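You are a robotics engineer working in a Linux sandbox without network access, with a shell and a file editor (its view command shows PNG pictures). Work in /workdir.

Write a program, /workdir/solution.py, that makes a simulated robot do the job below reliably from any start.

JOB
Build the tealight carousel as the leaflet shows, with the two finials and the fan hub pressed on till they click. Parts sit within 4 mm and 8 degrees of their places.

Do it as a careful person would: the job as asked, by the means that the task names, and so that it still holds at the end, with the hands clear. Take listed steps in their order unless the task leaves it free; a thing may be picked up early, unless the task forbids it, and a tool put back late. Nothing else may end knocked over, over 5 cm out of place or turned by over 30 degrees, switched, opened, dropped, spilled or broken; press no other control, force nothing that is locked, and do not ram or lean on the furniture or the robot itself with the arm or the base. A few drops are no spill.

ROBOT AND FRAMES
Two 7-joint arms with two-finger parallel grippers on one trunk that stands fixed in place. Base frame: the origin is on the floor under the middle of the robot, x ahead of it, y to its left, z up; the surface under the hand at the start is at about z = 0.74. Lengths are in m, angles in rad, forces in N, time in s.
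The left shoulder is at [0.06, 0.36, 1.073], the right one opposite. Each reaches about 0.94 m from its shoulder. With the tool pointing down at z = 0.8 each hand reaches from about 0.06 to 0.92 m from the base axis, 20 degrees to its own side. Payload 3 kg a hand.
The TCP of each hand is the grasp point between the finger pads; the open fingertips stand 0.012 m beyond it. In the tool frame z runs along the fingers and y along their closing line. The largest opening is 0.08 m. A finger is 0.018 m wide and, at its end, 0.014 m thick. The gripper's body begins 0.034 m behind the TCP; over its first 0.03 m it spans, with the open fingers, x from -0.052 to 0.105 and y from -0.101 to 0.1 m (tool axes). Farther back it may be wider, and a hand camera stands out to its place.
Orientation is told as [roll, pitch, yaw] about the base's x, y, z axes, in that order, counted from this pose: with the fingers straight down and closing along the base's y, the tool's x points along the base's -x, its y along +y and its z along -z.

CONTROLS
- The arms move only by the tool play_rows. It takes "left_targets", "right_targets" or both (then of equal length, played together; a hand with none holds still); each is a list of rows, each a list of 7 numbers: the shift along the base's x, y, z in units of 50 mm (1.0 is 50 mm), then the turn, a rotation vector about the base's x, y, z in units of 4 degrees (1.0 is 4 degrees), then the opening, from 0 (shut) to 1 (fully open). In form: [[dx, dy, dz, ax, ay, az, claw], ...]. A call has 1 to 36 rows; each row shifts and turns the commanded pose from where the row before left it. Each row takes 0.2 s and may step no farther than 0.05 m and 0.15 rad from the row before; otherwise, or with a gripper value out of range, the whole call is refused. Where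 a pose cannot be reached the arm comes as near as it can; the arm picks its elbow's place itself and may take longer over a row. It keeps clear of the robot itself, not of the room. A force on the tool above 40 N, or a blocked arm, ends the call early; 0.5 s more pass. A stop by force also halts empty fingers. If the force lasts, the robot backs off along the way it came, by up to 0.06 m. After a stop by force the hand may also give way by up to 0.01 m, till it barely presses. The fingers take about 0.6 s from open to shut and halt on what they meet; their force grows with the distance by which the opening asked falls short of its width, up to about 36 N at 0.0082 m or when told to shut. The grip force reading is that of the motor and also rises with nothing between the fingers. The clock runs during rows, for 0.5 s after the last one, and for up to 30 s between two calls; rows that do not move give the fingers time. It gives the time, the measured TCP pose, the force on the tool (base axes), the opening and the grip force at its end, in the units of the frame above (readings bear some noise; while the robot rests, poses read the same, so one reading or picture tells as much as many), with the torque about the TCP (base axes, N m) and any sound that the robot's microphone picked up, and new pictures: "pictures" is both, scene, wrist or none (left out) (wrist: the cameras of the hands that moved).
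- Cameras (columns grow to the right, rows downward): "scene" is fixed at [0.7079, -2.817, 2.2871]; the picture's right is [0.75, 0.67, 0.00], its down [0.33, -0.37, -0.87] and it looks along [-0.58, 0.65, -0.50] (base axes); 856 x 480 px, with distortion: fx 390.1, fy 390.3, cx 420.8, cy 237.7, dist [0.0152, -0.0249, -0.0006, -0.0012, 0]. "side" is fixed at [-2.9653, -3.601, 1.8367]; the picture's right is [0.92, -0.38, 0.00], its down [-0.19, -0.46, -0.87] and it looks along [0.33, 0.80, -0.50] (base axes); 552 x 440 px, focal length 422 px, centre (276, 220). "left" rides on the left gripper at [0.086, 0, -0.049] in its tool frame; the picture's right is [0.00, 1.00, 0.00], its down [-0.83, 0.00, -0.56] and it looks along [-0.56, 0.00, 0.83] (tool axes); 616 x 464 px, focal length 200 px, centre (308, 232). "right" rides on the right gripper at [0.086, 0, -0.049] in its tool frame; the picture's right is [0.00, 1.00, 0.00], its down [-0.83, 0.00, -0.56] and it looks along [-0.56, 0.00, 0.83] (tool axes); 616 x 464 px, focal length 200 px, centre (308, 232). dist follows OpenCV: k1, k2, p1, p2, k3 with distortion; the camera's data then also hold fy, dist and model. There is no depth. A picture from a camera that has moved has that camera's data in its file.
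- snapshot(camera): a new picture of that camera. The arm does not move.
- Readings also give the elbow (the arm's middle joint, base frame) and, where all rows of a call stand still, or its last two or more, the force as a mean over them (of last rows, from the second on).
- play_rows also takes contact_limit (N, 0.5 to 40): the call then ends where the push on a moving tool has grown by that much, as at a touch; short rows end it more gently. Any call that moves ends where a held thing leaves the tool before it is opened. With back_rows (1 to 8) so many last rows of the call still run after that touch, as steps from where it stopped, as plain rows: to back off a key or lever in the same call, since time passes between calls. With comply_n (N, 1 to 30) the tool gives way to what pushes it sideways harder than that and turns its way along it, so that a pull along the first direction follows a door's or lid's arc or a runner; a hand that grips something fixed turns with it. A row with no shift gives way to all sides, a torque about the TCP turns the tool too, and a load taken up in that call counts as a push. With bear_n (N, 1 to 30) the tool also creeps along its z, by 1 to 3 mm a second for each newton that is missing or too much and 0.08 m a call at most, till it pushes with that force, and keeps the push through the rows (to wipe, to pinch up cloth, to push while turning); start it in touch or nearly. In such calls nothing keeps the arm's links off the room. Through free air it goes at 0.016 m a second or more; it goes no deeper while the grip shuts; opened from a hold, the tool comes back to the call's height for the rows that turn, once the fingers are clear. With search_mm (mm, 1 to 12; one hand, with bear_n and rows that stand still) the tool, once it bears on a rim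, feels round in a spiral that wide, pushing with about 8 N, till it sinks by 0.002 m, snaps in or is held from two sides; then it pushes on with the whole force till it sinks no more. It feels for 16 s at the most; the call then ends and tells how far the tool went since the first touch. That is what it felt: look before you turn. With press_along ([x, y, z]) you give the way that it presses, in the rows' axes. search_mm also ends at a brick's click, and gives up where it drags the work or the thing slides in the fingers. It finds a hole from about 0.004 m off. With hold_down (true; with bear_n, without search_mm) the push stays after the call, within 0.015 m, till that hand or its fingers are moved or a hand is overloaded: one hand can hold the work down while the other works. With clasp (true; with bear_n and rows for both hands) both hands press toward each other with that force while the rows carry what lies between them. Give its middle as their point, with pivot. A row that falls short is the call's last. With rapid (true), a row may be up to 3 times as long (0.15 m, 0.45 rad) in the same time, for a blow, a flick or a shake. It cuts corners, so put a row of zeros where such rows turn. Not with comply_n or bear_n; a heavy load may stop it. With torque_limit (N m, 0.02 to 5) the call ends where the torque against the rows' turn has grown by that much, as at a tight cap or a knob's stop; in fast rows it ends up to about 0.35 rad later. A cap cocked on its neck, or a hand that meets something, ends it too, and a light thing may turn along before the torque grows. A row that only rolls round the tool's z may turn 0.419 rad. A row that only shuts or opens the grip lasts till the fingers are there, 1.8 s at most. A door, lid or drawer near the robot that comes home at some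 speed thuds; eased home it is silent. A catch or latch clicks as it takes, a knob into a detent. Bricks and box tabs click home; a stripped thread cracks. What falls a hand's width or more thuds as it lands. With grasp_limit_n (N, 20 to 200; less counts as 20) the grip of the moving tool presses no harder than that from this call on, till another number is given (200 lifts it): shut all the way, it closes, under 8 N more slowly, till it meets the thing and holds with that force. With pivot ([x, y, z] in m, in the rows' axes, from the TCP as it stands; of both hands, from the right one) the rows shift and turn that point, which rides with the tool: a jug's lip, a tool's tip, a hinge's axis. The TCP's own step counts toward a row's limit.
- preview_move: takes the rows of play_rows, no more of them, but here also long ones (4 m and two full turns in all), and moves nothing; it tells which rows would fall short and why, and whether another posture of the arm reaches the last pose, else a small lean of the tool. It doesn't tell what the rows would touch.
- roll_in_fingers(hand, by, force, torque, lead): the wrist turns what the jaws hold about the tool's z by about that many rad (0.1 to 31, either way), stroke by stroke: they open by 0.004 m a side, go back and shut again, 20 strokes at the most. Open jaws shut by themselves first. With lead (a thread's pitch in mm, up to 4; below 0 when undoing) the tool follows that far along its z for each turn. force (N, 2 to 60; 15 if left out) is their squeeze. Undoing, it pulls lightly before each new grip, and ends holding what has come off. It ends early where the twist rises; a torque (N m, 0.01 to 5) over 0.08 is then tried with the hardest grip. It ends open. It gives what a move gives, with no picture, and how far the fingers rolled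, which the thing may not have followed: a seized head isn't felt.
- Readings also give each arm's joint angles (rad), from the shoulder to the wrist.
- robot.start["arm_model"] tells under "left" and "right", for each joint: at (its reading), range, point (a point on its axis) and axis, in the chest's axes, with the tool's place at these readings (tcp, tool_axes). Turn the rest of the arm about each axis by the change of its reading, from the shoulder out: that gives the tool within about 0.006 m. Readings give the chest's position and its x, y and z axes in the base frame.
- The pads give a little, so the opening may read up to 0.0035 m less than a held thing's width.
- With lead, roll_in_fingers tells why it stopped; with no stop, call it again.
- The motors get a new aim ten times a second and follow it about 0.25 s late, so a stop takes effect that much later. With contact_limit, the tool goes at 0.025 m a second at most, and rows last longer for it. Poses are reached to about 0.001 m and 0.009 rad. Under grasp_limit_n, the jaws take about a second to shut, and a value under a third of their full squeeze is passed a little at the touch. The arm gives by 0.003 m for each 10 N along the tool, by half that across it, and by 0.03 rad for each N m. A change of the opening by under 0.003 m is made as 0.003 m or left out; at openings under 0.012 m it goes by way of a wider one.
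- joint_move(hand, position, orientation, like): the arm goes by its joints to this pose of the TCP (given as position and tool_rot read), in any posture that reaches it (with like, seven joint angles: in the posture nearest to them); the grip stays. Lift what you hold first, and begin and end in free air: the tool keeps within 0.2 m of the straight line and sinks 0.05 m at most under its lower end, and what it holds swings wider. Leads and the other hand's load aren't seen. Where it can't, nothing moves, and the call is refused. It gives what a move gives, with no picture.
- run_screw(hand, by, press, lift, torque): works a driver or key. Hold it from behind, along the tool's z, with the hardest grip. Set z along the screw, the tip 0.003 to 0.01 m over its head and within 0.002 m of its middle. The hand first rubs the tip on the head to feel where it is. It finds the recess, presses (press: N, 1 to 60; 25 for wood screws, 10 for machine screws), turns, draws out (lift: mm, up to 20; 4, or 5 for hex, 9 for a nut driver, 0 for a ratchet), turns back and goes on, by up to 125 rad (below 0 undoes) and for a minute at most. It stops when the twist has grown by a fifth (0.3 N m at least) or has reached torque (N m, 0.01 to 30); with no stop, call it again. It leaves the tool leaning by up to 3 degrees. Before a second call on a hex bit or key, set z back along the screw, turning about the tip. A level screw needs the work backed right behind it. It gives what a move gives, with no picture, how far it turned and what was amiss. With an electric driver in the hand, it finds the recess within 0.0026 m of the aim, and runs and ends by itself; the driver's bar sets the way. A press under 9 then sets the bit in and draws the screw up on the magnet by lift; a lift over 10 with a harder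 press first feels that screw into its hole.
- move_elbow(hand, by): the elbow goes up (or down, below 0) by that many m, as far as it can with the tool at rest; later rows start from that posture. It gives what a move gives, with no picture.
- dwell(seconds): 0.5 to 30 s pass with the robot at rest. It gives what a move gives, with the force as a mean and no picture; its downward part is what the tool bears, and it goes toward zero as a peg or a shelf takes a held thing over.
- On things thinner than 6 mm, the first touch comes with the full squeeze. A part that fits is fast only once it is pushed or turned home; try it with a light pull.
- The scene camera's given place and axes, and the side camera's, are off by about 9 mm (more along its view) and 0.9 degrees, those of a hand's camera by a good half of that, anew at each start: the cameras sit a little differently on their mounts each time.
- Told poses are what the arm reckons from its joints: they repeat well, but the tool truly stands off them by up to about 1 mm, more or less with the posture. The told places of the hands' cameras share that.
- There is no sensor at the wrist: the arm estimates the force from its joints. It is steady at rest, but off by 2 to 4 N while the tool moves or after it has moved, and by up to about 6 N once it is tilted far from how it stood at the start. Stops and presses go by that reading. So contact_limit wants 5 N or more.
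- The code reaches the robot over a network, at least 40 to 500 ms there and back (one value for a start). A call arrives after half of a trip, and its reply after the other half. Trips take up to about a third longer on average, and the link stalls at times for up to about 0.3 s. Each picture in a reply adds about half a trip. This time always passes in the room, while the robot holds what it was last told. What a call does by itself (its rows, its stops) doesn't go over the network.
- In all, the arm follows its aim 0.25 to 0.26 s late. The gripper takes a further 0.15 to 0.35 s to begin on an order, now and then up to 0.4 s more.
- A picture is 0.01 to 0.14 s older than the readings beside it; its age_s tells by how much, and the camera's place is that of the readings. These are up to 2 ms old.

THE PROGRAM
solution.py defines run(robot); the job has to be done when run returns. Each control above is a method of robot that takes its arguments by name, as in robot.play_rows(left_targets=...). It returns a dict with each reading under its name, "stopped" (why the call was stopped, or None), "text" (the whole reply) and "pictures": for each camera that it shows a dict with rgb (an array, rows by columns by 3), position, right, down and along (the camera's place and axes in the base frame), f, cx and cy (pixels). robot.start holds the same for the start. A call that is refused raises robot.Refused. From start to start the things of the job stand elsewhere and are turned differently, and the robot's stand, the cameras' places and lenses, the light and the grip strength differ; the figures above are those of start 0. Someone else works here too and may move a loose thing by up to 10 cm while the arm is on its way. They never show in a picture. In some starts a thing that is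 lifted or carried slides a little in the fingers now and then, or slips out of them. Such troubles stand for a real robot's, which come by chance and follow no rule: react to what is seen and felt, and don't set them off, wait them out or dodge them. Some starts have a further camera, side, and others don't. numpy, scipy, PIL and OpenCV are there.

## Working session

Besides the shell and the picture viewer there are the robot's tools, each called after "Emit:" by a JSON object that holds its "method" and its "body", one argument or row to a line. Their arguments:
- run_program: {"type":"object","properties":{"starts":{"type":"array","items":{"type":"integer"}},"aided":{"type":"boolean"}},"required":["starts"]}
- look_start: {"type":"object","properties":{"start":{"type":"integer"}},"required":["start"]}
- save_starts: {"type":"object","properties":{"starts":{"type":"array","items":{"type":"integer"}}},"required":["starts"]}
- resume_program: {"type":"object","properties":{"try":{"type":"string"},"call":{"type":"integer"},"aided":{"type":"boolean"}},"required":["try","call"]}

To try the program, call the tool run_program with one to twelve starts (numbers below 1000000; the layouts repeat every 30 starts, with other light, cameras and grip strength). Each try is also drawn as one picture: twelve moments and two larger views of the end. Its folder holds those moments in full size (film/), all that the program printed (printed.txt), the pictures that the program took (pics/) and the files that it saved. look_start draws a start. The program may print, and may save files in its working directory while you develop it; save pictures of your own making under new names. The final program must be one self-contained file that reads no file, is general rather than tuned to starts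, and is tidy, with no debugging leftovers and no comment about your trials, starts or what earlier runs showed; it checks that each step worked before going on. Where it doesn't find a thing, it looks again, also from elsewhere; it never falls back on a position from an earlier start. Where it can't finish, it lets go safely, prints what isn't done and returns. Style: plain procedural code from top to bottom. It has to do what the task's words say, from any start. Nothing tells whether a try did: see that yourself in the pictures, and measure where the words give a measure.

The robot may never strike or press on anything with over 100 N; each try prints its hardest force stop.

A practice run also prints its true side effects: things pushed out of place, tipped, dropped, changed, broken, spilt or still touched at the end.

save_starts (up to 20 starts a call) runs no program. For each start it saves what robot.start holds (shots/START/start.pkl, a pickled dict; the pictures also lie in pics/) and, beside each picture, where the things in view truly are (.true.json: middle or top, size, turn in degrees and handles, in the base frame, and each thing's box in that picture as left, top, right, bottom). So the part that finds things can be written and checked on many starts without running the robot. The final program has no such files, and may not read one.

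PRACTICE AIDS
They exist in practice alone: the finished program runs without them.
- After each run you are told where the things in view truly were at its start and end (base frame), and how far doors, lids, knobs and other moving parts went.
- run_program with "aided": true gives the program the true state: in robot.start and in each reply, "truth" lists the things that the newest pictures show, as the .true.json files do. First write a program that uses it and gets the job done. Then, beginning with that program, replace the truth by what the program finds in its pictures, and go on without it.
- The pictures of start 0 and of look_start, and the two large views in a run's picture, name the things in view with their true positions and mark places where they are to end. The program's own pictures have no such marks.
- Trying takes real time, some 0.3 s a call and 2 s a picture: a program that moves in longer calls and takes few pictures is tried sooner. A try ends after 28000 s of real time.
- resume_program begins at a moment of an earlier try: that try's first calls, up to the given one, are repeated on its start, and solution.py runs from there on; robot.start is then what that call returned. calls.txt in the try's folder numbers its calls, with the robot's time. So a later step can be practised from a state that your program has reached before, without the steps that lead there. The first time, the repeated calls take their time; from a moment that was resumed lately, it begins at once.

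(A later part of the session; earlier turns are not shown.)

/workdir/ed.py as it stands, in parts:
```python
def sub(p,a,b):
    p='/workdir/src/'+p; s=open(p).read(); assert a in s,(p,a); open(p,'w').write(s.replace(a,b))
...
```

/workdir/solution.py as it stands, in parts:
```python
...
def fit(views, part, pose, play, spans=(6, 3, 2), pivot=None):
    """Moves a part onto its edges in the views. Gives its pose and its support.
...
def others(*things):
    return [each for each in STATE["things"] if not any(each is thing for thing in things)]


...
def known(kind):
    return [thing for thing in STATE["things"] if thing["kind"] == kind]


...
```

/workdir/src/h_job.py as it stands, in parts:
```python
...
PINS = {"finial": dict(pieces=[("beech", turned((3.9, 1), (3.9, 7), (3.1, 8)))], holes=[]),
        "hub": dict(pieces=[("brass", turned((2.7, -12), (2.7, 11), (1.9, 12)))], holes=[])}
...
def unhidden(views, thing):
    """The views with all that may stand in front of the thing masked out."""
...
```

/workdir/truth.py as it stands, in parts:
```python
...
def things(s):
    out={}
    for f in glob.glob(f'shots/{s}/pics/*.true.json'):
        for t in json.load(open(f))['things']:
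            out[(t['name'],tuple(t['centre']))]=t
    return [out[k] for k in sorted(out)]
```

```bash
cd /workdir; cat src/d_motion.py src/e_room.py src/f_survey.py
```

```text
# ---------------------------------------------------------------- moving

SHOULDERS = {"left": np.array([0.06, 0.36, 1.073]), "right": np.array([0.06, -0.36, 1.073])}
WRIST_MIDDLE = {"left": -45.0, "right": 45.0}
ROW_UNITS = np.array([0.05] * 3 + [4.0] * 3)
ARMS = {hand: dict(mount=np.zeros(6), white=np.full(3, 150.0), opening=0.08, held=None) for hand in HANDS}
STATE = dict(robot=None, reply=None, hand=None, aim=None, table=0.74, things=[])


def tool_now(hand):
    return tool_of(STATE["reply"], hand)


def aim_of(hand):
    """The commanded pose; that of a hand that has been idle is where it stands."""
    return STATE["aim"] if STATE["hand"] == hand else tool_now(hand)


def coordinates(hand, tool):
    """x, y, z, yaw, pitch and roll of a tool pose, the yaw counted as the wrist's last joint would turn."""
    roll, pitch, yaw = Rotation.from_matrix((tool @ FINGERS_DOWN)[:3, :3]).as_euler("xyz", degrees=True)
    middle = heading(tool[:3, 3] - SHOULDERS[hand]) + WRIST_MIDDLE[hand]
    return np.r_[tool[:3, 3], middle + wrapped(yaw - middle), pitch, roll]


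def between(hand, start, end, stride):
    """Tool poses from start to end, at most stride apart."""
    start, end = coordinates(hand, start), coordinates(hand, end)
    count = np.ceil(max(norm((end - start)[:3]) / stride, np.abs(end - start)[3:].sum() / 8, 1))
    return [frame(each[:3], *each[3:]) @ FINGERS_DOWN for each in np.linspace(start, end, int(count) + 1)[1:]]


def rows_along(hand, poses):
    claw = float(np.clip(ARMS[hand]["opening"] / 0.08, 0, 1))
    return [(step_between(start, end) / ROW_UNITS).tolist() + [claw]
            for start, end in zip([aim_of(hand)] + poses, poses)]


def play(hand, poses, pictures="none", **options):
    """Moves the tool through the poses, one a row. Gives the last reply."""
    for first in range(0, len(poses), 36):
        part = poses[first:first + 36]
        reply = STATE["robot"].play_rows(**{hand + "_targets": rows_along(hand, part)}, **options,
                                         pictures=pictures if first + 36 >= len(poses) else "none")
        aim, tool = part[-1], tool_of(reply, hand)
        if reply["stopped"]:
            line = np.vstack([np.linspace(start[:3, 3], end[:3, 3], 20)
                              for start, end in zip([aim_of(hand)] + part, part)])
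            nearest = np.argmin(norm(line - tool[:3, 3], axis=1))
            aim = shifted(part[nearest // 20], line[nearest] - part[nearest // 20][:3, 3])
        error = step_between(aim, tool)
        aim = nudged(aim, error * (1 if norm(error[:3]) > 1.3 * MM or norm(error[3:]) > 0.7 else 0.3))
        STATE.update(reply=reply, hand=hand, aim=aim)
        if reply["stopped"]:
            break
    return reply


def move(hand, *goals, stride=0.04, still=0, **options):
    """Moves the tool in straight lines through the goals."""
    poses = [aim_of(hand)]
    for goal in goals:
        poses += between(hand, poses[-1], goal, stride)
    return play(hand, poses[1:] + poses[-1:] * still, **options)


def grip(hand, opening):
    """Sets the fingers' opening and gives the one they reach."""
    ARMS[hand]["opening"] = opening
    return play(hand, [aim_of(hand)] * 2)[hand + "_width"]


def view_here(hand):
    """Lets the hand come to rest and takes a view."""
    reply = play(hand, [aim_of(hand)] * 2, pictures="wrist")
    return keep(make_view(reply, reply["pictures"][hand], hand, ARMS[hand]["mount"], ARMS[hand]["white"]))  #DEV
    return make_view(reply, reply["pictures"][hand], hand, ARMS[hand]["mount"], ARMS[hand]["white"])


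# ---------------------------------------------------------------- keeping clear

FAR = 0.03
FOLDED, STRETCHED = 0.19, 0.71
PARKED = {hand: frame([0.33, side * 0.55, 1.05]) @ FINGERS_DOWN for hand, side in zip(HANDS, (1, -1))}
PALM = [block((-23, 23), (-102, 102), (-33, -50)), block((-33, 33), (-102, 102), (-50, -100)),
        block((-53, 0), (-17, 17), (-39, -76)), block((68, 106), (-15, 15), (-33, -70)),
        np.vstack([block((70, 90), (-7, 7), [-60]), block((20, 45), (-7, 7), [-115])]),
        turned((46, -100), (60, -170), (60, -280))]
FINGER = [block((-9.5, 9.5), (0, 14), (12.7, -5)),
          np.vstack([block((-10, 10), (2, 15), [-5]), block((-11, 11), (6, 27), (-18, -36))])]


def solid(pieces):
    """Convex pieces as their face planes and as points along their edges, for measuring gaps."""
    hulls = [ConvexHull(corners) for corners in pieces]
    points = np.vstack(pieces + [
        np.linspace(hull.points[hull.simplices], hull.points[np.roll(hull.simplices, 1, axis=1)], 40).reshape(-1, 3)
        for hull in hulls])
    points = points[np.unique(np.round(points / 0.004), axis=0, return_index=True)[1]]
    return dict(points=points, low=points.min(axis=0) - FAR, high=points.max(axis=0) + FAR,
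                radius=norm(points, axis=1).max(), planes=[np.unique(hull.equations.round(6), axis=0) for hull in hulls])


@lru_cache(maxsize=None)
def solid_of(kind):
    return solid(PALM if kind == "palm" else [corners for _, corners in PARTS[kind]["pieces"]])


@lru_cache(maxsize=None)
def fingers(opening):
    return solid([(corners + [0, opening / 2, 0]) * [1, side, 1] for corners in FINGER for side in (1, -1)])


def distance_to(shape, points):
    points = points[((points > shape["low"]) & (points < shape["high"])).all(axis=1)]
    if not len(points):
        return FAR
    return min((points @ planes[:, :3].T + planes[:, 3]).max(axis=1).min() for planes in shape["planes"])


def gap(shape, pose, things):
    """The least distance, up to FAR, from a solid at a pose to the table and the things."""
    least = min(FAR, apply(pose, shape["points"])[:, 2].min() - STATE["table"])
    for thing in things:
        other = solid_of(thing["kind"])
        relative = inv(thing["pose"]) @ pose
        if norm(relative[:3, 3]) < shape["radius"] + other["radius"] + FAR:
            least = min(least, distance_to(other, apply(relative, shape["points"])),
                        distance_to(shape, apply(inv(relative), other["points"])))
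    return least


def others(*things):
    return [each for each in STATE["things"] if not any(each is thing for thing in things)]


def hand_gap(hand, tool):
    """The least distance from the hand and what it holds to anything else."""
    held = ARMS[hand]["held"]
    shapes = [(solid_of("palm"), tool), (fingers(held["width"] if held else round(ARMS[hand]["opening"], 3)), tool)]
    if held:
        shapes.append((solid_of(held["kind"]), tool @ held["hold"]))
    return min(gap(shape, pose, others(held)) for shape, pose in shapes)


def stretch(hand, tool):
    """The distance from the shoulder to the wrist."""
    axis = tool[..., :3, 2]
    arm = tool[..., :3, 3] - 0.207 * axis - SHOULDERS[hand]
    return np.hypot((arm * axis).sum(axis=-1), norm(np.cross(arm, axis), axis=-1) - 0.088)


def twist(hand, tool):
    """How far the wrist's last joint is from the middle of its range."""
    return abs(wrapped(heading(-tool[..., 0]) - heading(tool[..., :3, 3] - SHOULDERS[hand]) - WRIST_MIDDLE[hand]))


def within_reach(hand, tool):
    """The pose shifted level, if need be, till the arm is neither stretched nor folded to its end."""
    outward = toward(heading(tool[:3, 3] - 0.207 * tool[:3, 2] - SHOULDERS[hand]))
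    for _ in range(6):
        length = stretch(hand, tool)
        tool = shifted(tool, outward * (np.clip(length, FOLDED, STRETCHED) - length))
    return tool


def way(hand, start, goal, height):
    """Tool poses that lead up to a height, across and down to the goal."""
    up, over = (raised(pose, max(height - pose[2, 3], 0)) for pose in (start, goal))
    poses = between(hand, start, up, 0.02) + [up] + between(hand, up, over, 0.035) + [over]
    return [within_reach(hand, pose) for pose in poses + between(hand, over, goal, 0.02)[:-1]] + [goal]


def feasible(hand, poses):
    """Asks the robot whether the arm can follow these poses."""
    some = [poses[k] for k in np.unique(np.linspace(0, len(poses) - 1, 30).round().astype(int))]
    try:
        reply = STATE["robot"].preview_move(**{hand + "_targets": rows_along(hand, some)})
    except STATE["robot"].Refused:
        return False
    return not any("fall short" in key for key in reply)


def lowest_way(hand, goal):
    """The lowest way to the goal that keeps clear of everything."""
    start = aim_of(hand)
    for height in np.arange(max(start[2, 3], goal[2, 3]), 1.17, 0.015):
        across = between(hand, *(raised(pose, height - pose[2, 3]) for pose in (start, goal)), 0.02)
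        if all(hand_gap(hand, within_reach(hand, pose)) > 0.014 for pose in across):
            return way(hand, start, goal, height)
    return way(hand, start, goal, 1.17)


def raise_elbow(hand):
    """Brings the elbow back over the arm if it has swung aside."""
    aside = toward(heading(tool_now(hand)[:3, 3] - SHOULDERS[hand]) + 90)
    if abs((STATE["reply"][hand + "_elbow"] - SHOULDERS[hand]) @ aside) > 0.1:
        STATE["reply"] = STATE["robot"].move_elbow(hand=hand, by=0.2)
        STATE.update(hand=hand, aim=tool_now(hand))


def park(hand):
    if apart(tool_now(hand), PARKED[hand]) > 0.05:
        play(hand, lowest_way(hand, PARKED[hand]))
        raise_elbow(hand)


def travel(hand, goal):
    """Takes the hand to the goal, with the other one out of its way. Tells if it got there."""
    park(HANDS[1 - HANDS.index(hand)])
    reply = play(hand, lowest_way(hand, goal))
    return not reply["stopped"] and norm(step_between(tool_now(hand), goal)[:3]) < 0.005


def look_from(hand, tool):
    """A view from this tool pose, or from as near above it as is safe; no view where the arm can't get there."""
    for lift in np.arange(0, 0.2, 0.01):
        goal = within_reach(hand, raised(tool, lift))
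        if hand_gap(hand, goal) > 0.018:
            if twist(hand, goal) < 160 and feasible(hand, lowest_way(hand, goal)) and travel(hand, goal):
                return [view_here(hand)]
            break
    return []


def camera_at(place, yaw, lean=0.0, roll=0.0):
    """The tool pose that has the hand's camera at this place."""
    return frame(place, yaw, -lean, roll) @ FINGERS_DOWN @ frame(-CAMERA_PLACE)


# ---------------------------------------------------------------- finding the kit

# How many there are of each part and how high its middle stands over the table in the tray (mm).
KIT = {"hub": (1, 33), "finial": (2, 25), "tree": (3, 38), "turntable": (1, 27), "pillar": (2, 75), "beam": (1, 30),
       "vane": (6, 36), "tealight": (4, 25)}
LOOK_ALIKE = [{"base", "beam"}, {"turntable", "pillar", "vane"}]
# Views for calibrating: yaw from the arm's bearing, lean, roll, and the camera's distance and height from the base.
BASE_VIEWS = [(0, 0, 0, 0.10, 0.27), (-80, 0, 0, 0.06, 0.20), (0, 0, 20, 0.06, 0.20), (80, 0, 0, 0.06, 0.20),
              (0, 25, 0, 0.14, 0.16), (0, -20, 0, 0.0, 0.22)]
# Views of each side of the table: the camera's place from the base's middle, yaw and lean.
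SIDE_VIEWS = {
    "left": [((-0.30, 0.20, 0.15), 0, -20), ((-0.08, 0.04, 0.18), 70, 0), ((-0.03, 0.22, 0.20), 0, 0),
             ((0.06, 0.40, 0.20), -90, 0), ((0.23, 0.22, 0.21), -165, 0)],
    "right": [((-0.18, -0.25, 0.22), 0, 0), ((-0.05, -0.52, 0.22), 60, 0), ((0.0, -0.28, 0.24), -45, 0)],
}


def known(kind):
    return [thing for thing in STATE["things"] if thing["kind"] == kind]


def white_of(pixels):
    """The colour of the lighter half of the grey among these pixels."""
    grey = pixels[np.ptp(np.log(pixels + 5), axis=1) < 0.25]
    return np.median(grey[grey.sum(axis=1) >= np.median(grey.sum(axis=1))], axis=0)


def balance(hand, views, points):
    """Sets the hand's white from the grey that its views show at these points."""
    pixels = [project(view, points) for view in views]
    ARMS[hand]["white"] = white_of(np.vstack(
        [sample(view["rgb"], each)[sample(view["free"], each) > 0.99] for view, each in zip(views, pixels)]))
    for view in views:
        view.update(white=np.float32(ARMS[hand]["white"]), maps={})


def find_base():
    """Finds the base and the leaflet roughly, at first from where the hands stand."""
    table = lattice([0.58, 0, STATE["table"]], [0.26, 0.4, 0], 0.01)
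    for attempt in range(3):
        views = []
        for hand, side in zip(HANDS, (1, -1)):
            if attempt:
                move(hand, frame([0.25 + 0.15 * attempt, side * 0.2, 1.1], -side * 15) @ FINGERS_DOWN)
            views.append(view_here(hand))
            balance(hand, views[-1:], table)
        base, score = find_flat(views, "base", table + 0.02 * UP, [-90])
        behind = lattice(base[:3, 3] + [0.18, 0, -0.02], [0.09, 0.16, 0], 0.01)
        leaflet, shown = find_flat(views, "leaflet", behind, range(-9, 10, 3))
        if score > 0.35 and shown > 0.15:
            STATE["things"] += [dict(kind="base", pose=base, host=None), dict(kind="leaflet", pose=leaflet, host=None)]
            return True
    return False


def calibrate(hand):
    """Finds the hand camera's white and its true place on the hand by looking at the base. Gives the views."""
    base = known("base")[0]
    views = []
    for extra in (0.0, 0.03):
        bearing = heading(base["pose"][:3, 3] - SHOULDERS[hand])
        for turn, lean, roll, back, height in BASE_VIEWS:
            place = base["pose"][:3, 3] - (back + extra) * toward(bearing + turn) + (height + extra) * UP
            place[2] = max(place[2], STATE["table"] + 0.235) if turn or roll else place[2]
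            views += look_from(hand, camera_at(place, bearing + turn, lean, roll))
        if len(views) < 4:
            continue
        balance(hand, views, apply(base["pose"], ring(120, -20)))
        start = find_flat(views[:1], "base", lattice(base["pose"][:3, 3], [0.12, 0.12, 0], 0.008), [-90])[0]
        ARMS[hand]["mount"], pose, good = solve_mount(views, start)
        if good > 0.5:
            base["pose"], STATE["table"] = pose, pose[2, 3] - 0.02
            return [aim_view(view, ARMS[hand]["mount"]) for view in views]
    return []


def seek(views, kind, centre, reach, tumbled):
    """Looks in the views for those of a kind that are missing, and notes the ones that it finds."""
    count, height = KIT[kind]
    alike = {"leaflet", kind}.union(*(group for group in LOOK_ALIKE if kind in group))
    hidden = [corners for thing in STATE["things"] if thing["kind"] in alike for corners in corners_of(thing)]
    places = lattice([*centre[:2], STATE["table"] + (25 if tumbled else height) * MM], [*reach, 0.02], 0.004)
    if views and len(known(kind)) < count:
        STATE["things"] += find_parts([masked(view, hidden) for view in views], kind, places,
                                      count - len(known(kind)), tumbled or kind == "tealight")


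def survey(hand, views):
    """Finds the tray on the hand's side and the parts on and round it."""
    base, leaflet = known("base")[0]["pose"], known("leaflet")[0]
    behind = lattice(base[:3, 3] + [0.18, 0, -0.02], [0.09, 0.16, 0], 0.01)
    STATE["views"] = STATE.get("views", []) + views
    rough = find_flat(STATE["views"], "leaflet", behind, range(-9, 10, 3))[0]
    leaflet["pose"] = fit(STATE["views"], PARTS["leaflet"], rough, [8, 8, 0, 0, 0, 3])[0]
    for place, yaw, lean in SIDE_VIEWS[hand]:
        views = views + look_from(hand, camera_at(base[:3, 3] + place, yaw, lean))
    side = 1 if hand == "left" else -1
    for kind in KIT:
        if (kind in ("beam", "vane", "tealight")) == (hand == "left"):
            seek(views, kind, base[:3, 3] + [0, side * 0.3, 0], [0.3, 0.28], False)
    kind = "rack" if hand == "left" else "tray"
    bare = [masked(view, [corners for thing in STATE["things"] for corners in corners_of(thing)]) for view in views]
    places = lattice(base[:3, 3] + [-0.03, side * 0.28, -0.002], [0.12, 0.1, 0], 0.01)
    rough = find_flat(bare, kind, places, range(-15, 16, 3))[0]
    pose, good = fit(bare, PARTS[kind], rough, [8, 8, 0, 0, 0, 3], spans=(20, 14, 7, 3, 2))
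    STATE["things"].append(dict(kind=kind, pose=pose, host=None, good=good))
    return views
```

```bash
cd /workdir; cat src/g_grasp.py src/h_job.py
```

```text
# ---------------------------------------------------------------- choosing a grasp

# Where the pads take each part, how wide it is there, and how far it goes into its place (mm).
GRIPS = {"tealight": ((0, 0, 12), 38, 7), "turntable": ((0, 0, 113), 5.4, 14), "tree": ((0, 0, 12.5), 23, 8),
         "pillar": ((0, 0, 86), 17.5, 14), "beam": ((0, 0, 7), 24, 37), "finial": ((0, 0, 5.5), 15, 8),
         "hub": ((0, 0, 18), 58, 12), "vane": ((14, 0, 5.5), 10, 10)}
LEANS = [0] + [side * lean for lean in (8, 15, 22, 30, 38, 46, 55, 65, 78, 90, 105) for side in (1, -1)]
UNREACHABLE = {hand: [] for hand in HANDS}


def opening_for(kind):
    return round((GRIPS[kind][1] + 12) * MM, 3)


def entry_of(kind):
    return GRIPS[kind][2] * MM


def grasps(kind):
    """Tool poses in a part's frame, each with its cost."""
    period = PARTS[kind]["period"] or 15
    return [(abs(lean) / 25 + depth / 20,
             frame(MM * np.array(GRIPS[kind][0]), spin, lean) @ FINGERS_DOWN @ frame([0, 0, -depth * MM]))
            for spin in range(0, period, 180 if period >= 180 else 15) for lean in LEANS for depth in (3.5, 6.5, 9.5)]


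def alike(kind, pose):
    """All poses in which a part looks as it does in this one."""
    return [pose @ frame(yaw=yaw) for yaw in range(0, 360, PARTS[kind]["period"] or 15)]


def strains(hand, tools):
    """How awkward each of these tool poses is for the arm."""
    lean, length, turn = 180 - tilt(tools), stretch(hand, tools), twist(hand, tools)
    barred = (lean > 75) | (length < FOLDED) | (length > STRETCHED) | (turn > 150)
    for pose in UNREACHABLE[hand]:
        barred |= (norm(tools[:, :, 3] - pose[:, 3], axis=1) < 0.01) & (norm(tools - pose, axis=(1, 2)) < 0.3)
    cost = (turn / 180) ** 2 + (lean / 60) ** 2 + 8 * np.abs(length - np.clip(length, 0.25, 0.57))
    return np.where(barred, np.inf, cost)


def crowding(tool, opening, things):
    """How tight the open hand's way straight down to a pose is."""
    total = 0
    for lift in (0, 0.008, 0.025, 0.05, 0.09):
        for shape, least in ((fingers(opening), 1.4 * MM), (solid_of("palm"), 5 * MM)):
            room = gap(shape, raised(tool, lift), things)
            if room < least:
                return np.inf
            total += 0.4 * least * (1 / room - 1 / FAR)
    return total


def easiest(tools, costs, opening, things):
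    """Which of the tool poses is the cheapest when its crowding is added, and what it costs."""
    best, bound = None, np.inf
    for index in np.argsort(costs):
        if costs[index] + 0.5 >= bound:
            break
        cost = costs[index] + crowding(tools[index], opening, things)
        if cost < bound:
            best, bound = index, cost
    return best, bound


def choose(thing, targets):
    """The hand, the thing's pose and the grasp with which it best gets to one of the targets, and that target."""
    kind, options = thing["kind"], []
    sources, places = np.array(alike(kind, thing["pose"])), np.array([target["pose"] for target in targets])
    extra = np.array([target["cost"] for target in targets])
    for cost, grasp in grasps(kind):
        for hand in HANDS:
            taking = strains(hand, sources @ grasp) + cost + (0.1 if hand != STATE["hand"] else 0)
            giving = strains(hand, places @ grasp) + extra
            options.append((taking.min() + giving.min(), hand, grasp, taking, giving))
    best, bound = None, np.inf
    for least, hand, grasp, taking, giving in sorted(options, key=lambda option: option[0]):
        if least + 1.0 >= bound:
            break
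        source, first = easiest(sources @ grasp, taking, opening_for(kind), STATE["things"])
        if first + giving.min() < bound:
            target, second = easiest(places @ grasp, giving, opening_for(kind), others(thing))
            if first + second < bound:
                best, bound = (hand, sources[source], grasp, targets[target]), first + second
    note("choose", kind, round(bound, 2), *(best and (best[0], coordinates(best[0], best[1] @ best[2]), coordinates(best[0], best[3]["pose"] @ best[2])) or ()))  #DEV
    return best


def plan(thing, targets):
    """A choice of hand, grasp and target that the robot says it can reach."""
    for _ in range(12):
        choice = choose(thing, targets)
        if choice is None:
            break
        hand, source, grasp, target = choice
        park(HANDS[1 - HANDS.index(hand)])
        raise_elbow(hand)
        poses = [aim_of(hand)]
        for tool in (source @ grasp, target["pose"] @ grasp):
            poses += way(hand, poses[-1], tool, tool[2, 3] + 0.1)
            if not feasible(hand, poses):
                UNREACHABLE[hand].append(tool)
                break
        else:
            return choice
    return None


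# ---------------------------------------------------------------- building

# The leaflet's steps after the base: each part, what it goes on, and where.
STEPS = {
    "tealight": ("base", TEALIGHT_SPOTS), "turntable": ("base", [frame()]), "tree": ("turntable", TREE_SPOTS),
    "pillar": ("base", PILLAR_SPOTS), "beam": ("base", [frame(95 * MM * UP)]),
    "finial": ("beam", [raised(spot, 12 * MM) for spot in PILLAR_SPOTS]), "hub": ("turntable", [frame(120 * MM * UP)]),
    "vane": ("hub", VANE_SPOTS),
}
# The pins that stand out of the beam and take the parts that click, in those parts' frames.
PINS = {"finial": dict(pieces=[("beech", turned((3.9, 1), (3.9, 7), (3.1, 8)))], holes=[]),
        "hub": dict(pieces=[("brass", turned((2.7, -12), (2.7, 11), (1.9, 12)))], holes=[])}


def free_places(kind):
    """Where a part of this kind is still wanted."""
    host_kind, spots = STEPS[kind]
    return [dict(cost=0, pose=pose, host=host) for host in known(host_kind) for spot in spots
            if not any(thing["host"] is host and apart(thing["pose"], host["pose"] @ spot) < 0.01 for thing in known(kind))
            for pose in alike(kind, host["pose"] @ spot)]


def carry_along(thing, pose):
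    """Notes a thing's new pose, and so that of all that sits on it."""
    for other in STATE["things"]:
        if other["host"] is thing:
            carry_along(other, pose @ inv(thing["pose"]) @ other["pose"])
    thing["pose"] = pose


def unhidden(views, thing):
    """The views with all that may stand in front of the thing masked out."""
    level, result = middle_of(thing)[2] + 0.002, []
    for view in views:
        held = ARMS[view["hand"]]["held"]
        if held:
            held["pose"] = view["tool"] @ held["hold"]
        result.append(masked(view, [corners for other in others(thing) if other["kind"] != "leaflet"
                                    for corners in corners_of(other) if corners[:, 2].max() > level]))
    return result


def as_seen(thing):
    """The thing's part without the holes that are filled."""
    part = PARTS[thing["kind"]]
    filled = [other["pose"][:2, 3] for other in STATE["things"] if other["host"] is thing]
    holes = [hole for hole in part["holes"]
             if all(norm(apply(thing["pose"], hole.mean(axis=0))[:2] - each) > 0.009 for each in filled)]
    return dict(part, holes=holes, period=part["period"] if len(holes) == len(part["holes"]) else 30)


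def locate(thing, views):
    """Measures a thing anew near where it was. Tells if it is there, in the last view too."""
    kind, pose, part, views = thing["kind"], thing["pose"], as_seen(thing), unhidden(views, thing)
    sway = 6 if tilt(pose) > 7 or kind in ("vane", "pillar", "turntable", "hub") else 0
    spin = 6 if part["holes"] or kind == "vane" or tilt(pose) > 7 else 0
    start = pose if sway else frame(pose[:3, 3], heading(pose[:3, 0]))
    pose, good = measure(views, part, start, [4, 4, 1, sway, sway, spin])
    edges = find_edges(views[-1], part, pose, 2)
    there = good > 0.33 and (len(edges) < 30 or support(views[-1:], pose, [edges]) > 0.2)
    note("locate", thing["kind"], len(views), round(good, 2), round(support(views[-1:], pose, [edges]), 2), len(edges), (step_between(thing["pose"], pose) / [MM, MM, MM, 1, 1, 1]).round(1), pose[:3, 3], "tilt %.1f" % tilt(pose))  #DEV
    record("locate", thing, views, pose, good)  #DEV
    if there:
        carry_along(thing, pose)
    return there


def holding(hand):
    held = ARMS[hand]["held"]
    return held is not None and abs(STATE["reply"][hand + "_width"] + 0.001 - held["width"]) < 0.003


def inspect(hand, view):
    """Measures how the held part lies in the fingers. Tells if it could."""
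    held, tool = ARMS[hand]["held"], view["tool"]
    pose, good = measure([view], PARTS[held["kind"]], tool @ held["hold"], [0.3, 1, 4, 1, 8, 1], tool)
    note("inspect", held["kind"], round(good, 2), (step_between(held["hold"], inv(tool) @ pose) / [MM, MM, MM, 1, 1, 1]).round(1))  #DEV
    record("inspect", held, [view], pose, good)  #DEV
    if good > 0.3:
        held.update(hold=inv(tool) @ pose, pose=pose)
    return good > 0.3 and holding(hand)


def pick(hand, thing, grasp):
    """Takes a part out of where it lies. Tells if it is in the hand."""
    kind, tool = thing["kind"], thing["pose"] @ grasp
    ARMS[hand]["opening"] = opening_for(kind)
    views = look_from(hand, tool @ frame([-0.07, 0.02, -0.06])) + look_from(hand, raised(tool, 0.04))
    if not views or not locate(thing, views):
        return False
    tool = thing["pose"] @ grasp
    if not travel(hand, raised(tool, 0.03)) or move(hand, tool, stride=0.005, contact_limit=7)["stopped"]:
        note("pick blocked")  #DEV
        move(hand, raised(aim_of(hand), 0.04), stride=0.01)
        return False
    hold = inv(grasp)
    hold[[0, 2], 3] = (inv(tool_now(hand)) @ thing["pose"])[[0, 2], 3]
    thing.update(hold=hold, width=round(GRIPS[kind][1] * MM, 3), host=None)
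    ARMS[hand]["held"] = thing
    grip(hand, 0)
    if holding(hand):
        move(hand, raised(aim_of(hand), min(entry_of(kind), 0.014) + 0.008), stride=0.004)
    return holding(hand)


def press(hand, force, rows, **options):
    play(hand, [aim_of(hand)] * rows, bear_n=force, press_along=[0, 0, -1], **options)


def insert(hand, goal):
    """Lowers the held part into its place and presses it home. Tells if it got there."""
    kind = ARMS[hand]["held"]["kind"]
    press(hand, 10, 30 if kind == "beam" else 18)
    note("inserted", kind, (tool_now(hand)[:3, 3] - goal[:3, 3]) / MM)  #DEV
    if kind in PINS:
        for force in (16, 22, 30):
            press(hand, force, 12)
            note("pressed", kind, (tool_now(hand)[:3, 3] - goal[:3, 3]) / MM)  #DEV
        return True
    if tool_now(hand)[2, 3] - goal[2, 3] > 0.0025:
        press(hand, 10, 10, search_mm=3)
        note("searched", (tool_now(hand)[:3, 3] - goal[:3, 3]) / MM)  #DEV
    return tool_now(hand)[2, 3] - goal[2, 3] < 0.0025


def let_go(hand):
    """Opens the fingers and takes them up and off the part."""
    held = ARMS[hand]["held"]
    held["pose"] = tool_now(hand) @ held["hold"]
    grip(hand, opening_for(held["kind"]))
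    ARMS[hand]["held"] = None
    move(hand, raised(aim_of(hand), 0.03), stride=0.006)


def sight_place(kind, host, spot, views):
    """Measures where the held part has to go; None if what it goes on is not there."""
    if kind in PINS:
        beam = known("beam")[0]
        if not locate(beam, views):
            return None
        place = host["pose"] @ spot
        place = frame(place[:3, 3] if host is beam else beam["pose"][:3, 3] + 25 * MM * UP, heading(place[:, 0]))
        pose, good = fit(unhidden(views, beam), PINS[kind], place, [1, 1, 0, 0, 0, 0], (5, 3, 2))
        note("pin", round(good, 2), (pose[:3, 3] - place[:3, 3]) / MM)  #DEV
        record("pin", ARMS[views[-1]["hand"]]["held"], views, pose, good)  #DEV
        return pose if apart(pose, place) < 0.0015 else place
    if kind != "beam":
        return host["pose"] @ spot if locate(host, views) else None
    if not all([locate(thing, views) for thing in known("pillar") + known("turntable")]):
        return None
    first, second = (apply(pillar["pose"], 112 * MM * UP) for pillar in known("pillar"))
    yaw = heading((host["pose"] @ spot)[:, 0])
    note("pins", first, second, "tip", apply(known("turntable")[0]["pose"], 0.13 * UP), norm(first - second))  #DEV
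    return frame((first + second) / 2 - 17 * MM * UP, yaw + wrapped(heading(second - first) - yaw, 180))


def put(hand, target):
    """Fits the held part in its place. Tells if it sits there."""
    thing, host, place = ARMS[hand]["held"], target["host"], target["pose"]
    kind, spot, entry = thing["kind"], inv(host["pose"]) @ place, entry_of(thing["kind"])
    views = [view for aside in ((0.045, -0.045) if kind == "beam" else (0.04,))
             for view in look_from(hand, raised(place, entry) @ inv(thing["hold"]) @ frame([-0.04, aside, -0.035]))]
    for above in (0.03, 0.007):
        if not travel(hand, raised(place, entry + above) @ inv(thing["hold"])):
            return False
        views.append(view_here(hand))
        place = sight_place(kind, host, spot, views) if inspect(hand, views[-1]) else None
        if place is None:
            return False
    goal = place @ inv(thing["hold"])
    if kind == "beam":
        tip = apply(known("turntable")[0]["pose"], 0.13 * UP)
        move(hand, shifted(goal, np.r_[(tip - place[:3, 3])[:2], entry + 0.003]), stride=0.01, still=1)
        move(hand, raised(goal, 0.022), stride=0.003, contact_limit=8)
    else:
        move(hand, raised(goal, entry + 0.003), stride=0.01, still=1)
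    note("over", (step_between(goal, tool_now(hand)) / [MM, MM, MM, 1, 1, 1]).round(1))  #DEV
    if not insert(hand, goal):
        return False
    let_go(hand)
    thing["host"] = host
    return locate(thing, [view_here(hand)])


def run(robot):
    robot = Spy(robot)  #DEV
    STATE.update(robot=robot, reply=robot.start)
    if not restore(robot):  #DEV
        find_base()
        for hand in ("right", "left"):
            survey(hand, calibrate(hand))
    for kind in STEPS:
        while free_places(kind):
            checkpoint(kind)  #DEV
            loose = sorted((thing for thing in known(kind) if thing["host"] is None), key=lambda thing: tilt(thing["pose"]))
            choice = plan(loose[0], free_places(kind)) if loose else None
            if not choice:
                print("no plan", kind)
                if kind == "tealight":
                    break
                return
            hand, loose[0]["pose"], grasp, target = choice
            if not (pick(hand, loose[0], grasp) and put(hand, target)):
                print("failed", kind)
                return
    for hand in HANDS:
        park(hand)
```

```bash
cd /workdir; cat build.py x/common.py ed.py nv.py rv.py dev.py
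```

```text
#!/usr/bin/env python3
# build.py final | dev [extra files] | resume RUN CALL [extra files]
import sys,glob,pickle,base64
text=''.join(open(f).read() for f in sorted(glob.glob('/workdir/src/[a-y]_*.py')))
mode=sys.argv[1]; extra=sys.argv[2:]
if mode=='final':
    text=''.join(l for l in text.splitlines(True) if '#DEV' not in l)
else:
    resume=None
    if mode=='resume':
        run,call=extra[:2]; extra=extra[2:]
        resume=(int(call),base64.b64encode(pickle.load(open(f'/workdir/runs/{run}/state.pkl','rb'))['checks'][int(call)]).decode())
    text+=''.join(open(f).read() for f in extra)+open('/workdir/x/common.py').read()+f'RESUME = {resume!r}\n'
open('/workdir/solution.py','w').write(text.rstrip()+'\n')


import pickle, base64, copy, time, traceback
LOG, SHOTS, CHECKS, VIEWS = [], [], {}, []
NOTES = open("notes.txt", "w")
OFFSET = [0]
T0 = time.time()
def note(*a):
    print(*[np.round(x, 4).tolist() if isinstance(x, np.ndarray) else x for x in a], file=NOTES, flush=True)
def say(*a):
    note("SAY", *a); print(*a)
class Spy:
    def __init__(self, robot):
        self.robot = robot; self.start = robot.start; self.Refused = robot.Refused
    def __getattr__(self, name):
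        def call(**k):
            try:
                r = getattr(self.robot, name)(**k)
            except self.Refused as e:
                note("  refused", name, e); raise
            if name in ("play_rows", "joint_move", "move_elbow"):
                h = "left" if "left_targets" in k or k.get("hand") == "left" else "right"
                extra = {a: b for a, b in r.items() if not a.startswith(("left_", "right_", "chest")) and "allow a turn" not in a and a not in ("time", "stopped", "text", "pictures", "truth", "head pan tilt")}
                note("  #%d" % (len(LOG) + 1 + OFFSET[0]), name[0], h[0], len(k.get(h + "_targets", [])), {a: b for a, b in k.items() if "targets" not in a and a != "pictures"} or "",
                     "t=%.1f" % r["time"], r[h + "_position"], np.degrees(r[h + "_tool_rot"]).round(1), "F", np.array(r[h + "_ft_force"]).round(1), "w", r[h + "_width"], r[h + "_grip_force"], r["stopped"] or "", extra or "", r[h + "_elbow"] if name == "move_elbow" else "", "PIC%d" % len(VIEWS) if r.get("pictures") else "")
            elif "fall short" in r.get("text", ""):
                note("  preview", r["text"][:300].replace("\n", " "))
            LOG.append({**r, "pictures": {c: {a: b for a, b in p.items() if a != "rgb"} for c, p in r.get("pictures", {}).items()}})
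            return r
        return call
def keep(view):
    view["index"] = len(VIEWS)
    VIEWS.append(len(LOG) - 1)
    return view
def record(tag, thing, views, pose, good):
    things = copy.deepcopy((STATE["things"], ARMS))
    SHOTS.append(dict(tag=tag, call=len(LOG) + OFFSET[0], thing=[k for k, t in enumerate(STATE["things"]) if t is thing], kind=thing["kind"], views=[v["index"] for v in views], pose=pose, good=good, state=things))
def checkpoint(tag):
    n = len(LOG) + OFFSET[0]
    note("CHECKPOINT", n, tag, "real %.0f" % (time.time() - T0))
    CHECKS[n] = pickle.dumps((ARMS, {k: v for k, v in STATE.items() if k not in ("robot", "views", "reply")}))
def restore(robot):
    if not RESUME:
        return False
    arms, state = pickle.loads(base64.b64decode(RESUME[1]))
    OFFSET[0] = RESUME[0]
    ARMS.update(arms); STATE.update(state)
    return True
plain_run = run
def run(robot):
    try:
        plain_run(robot)
    except Exception:
        note(traceback.format_exc()); print(traceback.format_exc()[-600:])
    finally:
        pickle.dump(LOG, open("log.pkl", "wb"))
        pickle.dump(dict(shots=SHOTS, checks=CHECKS, things=STATE["things"], arms=ARMS), open("state.pkl", "wb"))
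def sub(p,a,b):
    p='/workdir/src/'+p; s=open(p).read(); assert a in s,(p,a); open(p,'w').write(s.replace(a,b))
def cut(p,a,b,new):
    p='/workdir/src/'+p; s=open(p).read(); i=s.index(a); j=s.index(b,i) if b else len(s); open(p,'w').write(s[:i]+new+s[j:])
#!/usr/bin/env python3
# nv.py RUN from to : notes between calls, compact
import sys,re
run,a,b=sys.argv[1],int(sys.argv[2]),int(sys.argv[3]); n=0
for l in open(f'/workdir/runs/{run}/notes.txt'):
    m=re.match(r'  #(\d+)',l)
    if m: n=int(m.group(1))
    if a<=n<=b and not re.match(r'(left|right|chest|the )',l):
        l=re.sub(r'stopped in row (\d+) \(\w+ hand\): the force on the tool changed.*',r'STOP\1',l.rstrip())
        print(l.replace(', ',' ').replace("'",'')[:200])
#!/usr/bin/env python3
# rv.py RUN [kind[:tag] | a-b] [size] [cols]: overlays of the fits
from dev import *
def load(run):
    st=pickle.load(open(f'runs/{run}/state.pkl','rb')); log=pickle.load(open(f'runs/{run}/log.pkl','rb'))
    rs=[r for r in log if r['pictures']]
    for h in HANDS:
        files=sorted(glob.glob(f'runs/{run}/pics/*_{h}.png'),key=lambda f:int(f.split('/')[-1].split('_')[0]))
        mine=[r for r in rs if h in r['pictures']]
        for r,f in zip(mine,files[len(files)-len(mine):]): r['pictures'][h]['file']=f
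    return st,rs
def view_of(rs,k,arms):
    r=rs[k]; h=list(r['pictures'])[0]; p=r['pictures'][h]
    p['rgb']=cv2.imread(p['file'])[:,:,::-1].copy()
    v=make_view(r,p,h,arms[h]['mount'],arms[h]['white']); v['index']=k
    return v
def setup(sh,rs):
    import copy
    th,arms=copy.deepcopy(sh['state']); STATE['things']=th; ARMS.update(arms); STATE['table']=known('base')[0]['pose'][2,3]-.02
    return [view_of(rs,k,arms) for k in sh['views']],(th[sh['thing'][0]] if sh['thing'] else None)
if __name__=='__main__':
    run=sys.argv[1]; sel=sys.argv[2]; size=int(sys.argv[3]) if len(sys.argv)>3 else 400; cols=int(sys.argv[4]) if len(sys.argv)>4 else 4
    st,rs=load(run); ims=[]
    for i,sh in enumerate(st['shots']):
        if sel[0].isdigit():
            a,b=map(int,sel.split('-'))
            if not a<=sh['call']<=b: continue
        elif sh['kind']!=sel.split(':')[0] or (':' in sel and sh['tag']!=sel.split(':')[1]): continue
        views,thing=setup(sh,rs)
        if sh['tag']=='locate': views=unhidden(views,thing)
        for v in views:
            try: im=draw(v,[(PARTS[sh['kind']],sh['pose'])],size,15)
            except Exception as e: continue
            cv2.putText(im,f"{i} #{sh['call']} {sh['tag']} v{v['index']} {sh['good']:.2f}",(3,14),0,0.5,(0,255,0),1); ims.append(im)
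    mont(ims[:24],'v/r.png',cols)
import glob,sys,time,pickle
exec(''.join(open(f).read() for f in sorted(glob.glob('/workdir/src/[a-y]_*.py'))))
from ds import loadrun
from mont import mont
np.set_printoptions(precision=2,suppress=True,linewidth=170)
def draw(view,items,scale=3,pad=25,span=2,gain=None):
    "items: [(part,pose)] ; crop around them, rot180"
    P=np.vstack([o[2] for part,pose in items for o in outlines(view,part,pose)])
    x0,y0=np.clip(P.min(0)-pad,0,[600,450]).astype(int);x1,y1=np.clip(P.max(0)+pad,[x0+8,y0+8],[616,464]).astype(int)
    im=np.clip(view['rgb'][y0:y1,x0:x1,::-1]*(gain or 170/view['white'].mean()),0,255).astype('u1')
    if scale>20: scale=scale/max(im.shape[:2])
    im=cv2.resize(im,None,fx=scale,fy=scale,interpolation=cv2.INTER_CUBIC)
    for part,pose in items:
        for o in outlines(view,part,pose):
            for u in o[2]:
                q=((u-[x0,y0]+.5)*scale-.5); cv2.circle(im,(int(q[0]*8),int(q[1]*8)),6,(0,255,255) if sample(view['free'],u[None])[0]>.99 else (255,0,255),-1,cv2.LINE_AA,3)
    return im[::-1,::-1].copy()
def whiteof(views,base):
    pts=apply(base,np.array([0.12*toward(a)-0.02*UP for a in range(0,360,5)]))
    c=np.vstack([sample(v['rgb'],project(v,pts))[sample(v['free'],project(v,pts))>.99] for v in views])
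    c=c[np.ptp(np.log(c+5),axis=1)<0.25]
    return np.median(c[c.sum(1)>=np.median(c.sum(1))],0)
def dataset(s):
    L=loadrun(f'runs/007_start{s}'); cal=pickle.load(open(f'runs/007_start{s}/cal.pkl','rb'))
    return {h:[make_view(r,r['pictures'][h],h,cal[h][0],cal[h][1]) for hh,r in L if hh==h] for h in HANDS},cal['right'][2]
def rect(view,o,u,v,ur,vr,res=1.0,grid=50):
    a=np.arange(ur[0],ur[1],res)*MM;b=np.arange(vr[1],vr[0],-res)*MM
    A,B=np.meshgrid(a,b)
    px=project(view,np.array(o)+A[...,None]*np.array(u)+B[...,None]*np.array(v))
    im=np.clip(sample(view['rgb'],px)[...,::-1]*170/view['white'][::-1],0,255).astype('u1').copy()
    for k in range(int(np.ceil(ur[0]/grid))*grid,ur[1],grid):
        x=int(round((k-ur[0])/res))
        for m in range(int(np.ceil(vr[0]/grid))*grid,vr[1],grid):
            cv2.drawMarker(im,(x,int(round((vr[1]-m)/res))),(255,255,0),cv2.MARKER_CROSS,5,1)
        cv2.putText(im,str(k),(x-8,im.shape[0]-3),0,0.35,(0,255,255),1)
    for m in range(int(np.ceil(vr[0]/grid))*grid,vr[1],grid):
        cv2.putText(im,str(m),(0,int(round((vr[1]-m)/res))+3),0,0.35,(0,255,255),1)
    return im
def note(*a):
    if VERBOSE: print(*[np.round(x,4).tolist() if isinstance(x,np.ndarray) else x for x in a])
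VERBOSE=True
def record(*a): pass
```

```bash
cd /workdir; python3 - <<'E'
from ed import *
sub('h_job.py','''def unhidden(views, thing):
    """The views with all that may stand in front of the thing masked out."""''','''def unhidden(views, thing, *spared):
    """The views with all that may stand in front of the thing masked out, but for the spared things."""''')
sub('h_job.py','''for other in others(thing) if other["kind"] != "leaflet"''','''for other in others(thing, *spared) if other["kind"] != "leaflet"''')
sub('h_job.py','''fit(unhidden(views, beam), PINS[kind]''','''fit(unhidden(views, beam, *known("pillar"), *known("turntable")), PINS[kind]''')
E
grep CHECKPOINT runs/015_start10/notes.txt; ./build.py resume 015_start10 318; tail -c 300 solution.py | cut -c1-100
```

```text
CHECKPOINT 289 tealight real 166
CHECKPOINT 289 beam real 167
CHECKPOINT 318 finial real 192
oPEMIdzTiNT772T+UhpRSlHV9lChoSYwEcmFja5RoS2gGaAlLAIWUaAuHlFKUKEsBSwRLBIaUaBOJQ4CwejUCrP/vP72Avf5EVIK
```

Emit:
{"method": "resume_program", "body": {
  "try": "015_start10",
  "call": 318
}}

```text
start 10: the program ran to its end; ended at 1051 s after 228 calls; force stops 1, the hardest at 40 N; side effects: none; picture: runs/016_start10/film.png
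truly, at the start (base frame, m): carousel base middle [0.428, 0.109, 0.75], turned -81.0 degrees; carousel turntable middle [0.52, -0.215, 0.817], turned -90.0 degrees; green wooden tree middle [0.339, -0.319, 0.768], turned 128.0 degrees; green wooden tree middle [0.403, -0.203, 0.778], turned -90.0 degrees; green wooden tree middle [0.403, -0.256, 0.778], turned -90.0 degrees; turned pillar middle [0.55, -0.057, 0.808], turned -90.0 degrees; turned pillar middle [0.55, -0.113, 0.808], turned -90.0 degrees; cross beam middle [0.437, 0.335, 0.772], turned 0.0 degrees; fan vane middle [0.316, 0.43, 0.775], turned 90.0 degrees; fan vane middle [0.364, 0.43, 0.775], turned 90.0 degrees; fan vane middle [0.412, 0.431, 0.775], turned 90.0 degrees; fan vane middle [0.46, 0.431, 0.775], turned 90.0 degrees; fan vane middle [0.508, 0.431, 0.775], turned 90.0 degrees; fan vane middle [0.556, 0.431, 0.775], turned 90.0 degrees; cream tealight middle [0.269, 0.342, 0.759], turned 93.0 degrees; cream tealight middle [0.402, 0.274, 0.766], turned -90.0 degrees
truly, at the end (base frame, m): carousel base middle [0.429, 0.109, 0.75], turned -81.0 degrees; carousel turntable middle [0.429, 0.109, 0.819], turned -82.0 degrees; green wooden tree middle [0.44, 0.138, 0.794], turned 180.0 degrees; green wooden tree middle [0.448, 0.085, 0.794], turned -7.0 degrees; green wooden tree middle [0.398, 0.105, 0.794], turned 11.0 degrees; turned pillar middle [0.416, 0.188, 0.81], turned -37.0 degrees; turned pillar middle [0.441, 0.03, 0.81], turned -82.0 degrees; cross beam middle [0.429, 0.109, 0.861], turned -81.0 degrees; fan vane middle [0.42, 0.175, 0.909], turned 98.0 degrees; fan vane middle [0.482, 0.15, 0.909], turned 38.0 degrees; fan vane middle [0.439, 0.043, 0.908], turned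 -82.0 degrees; fan vane middle [0.377, 0.068, 0.909], turned -142.0 degrees; fan vane middle [0.491, 0.084, 0.908], turned -22.0 degrees; fan vane middle [0.367, 0.134, 0.909], turned 158.0 degrees; cream tealight middle [0.269, 0.342, 0.759], turned 93.0 degrees; cream tealight middle [0.492, 0.07, 0.761], turned -113.0 degrees
no plan tealight
```

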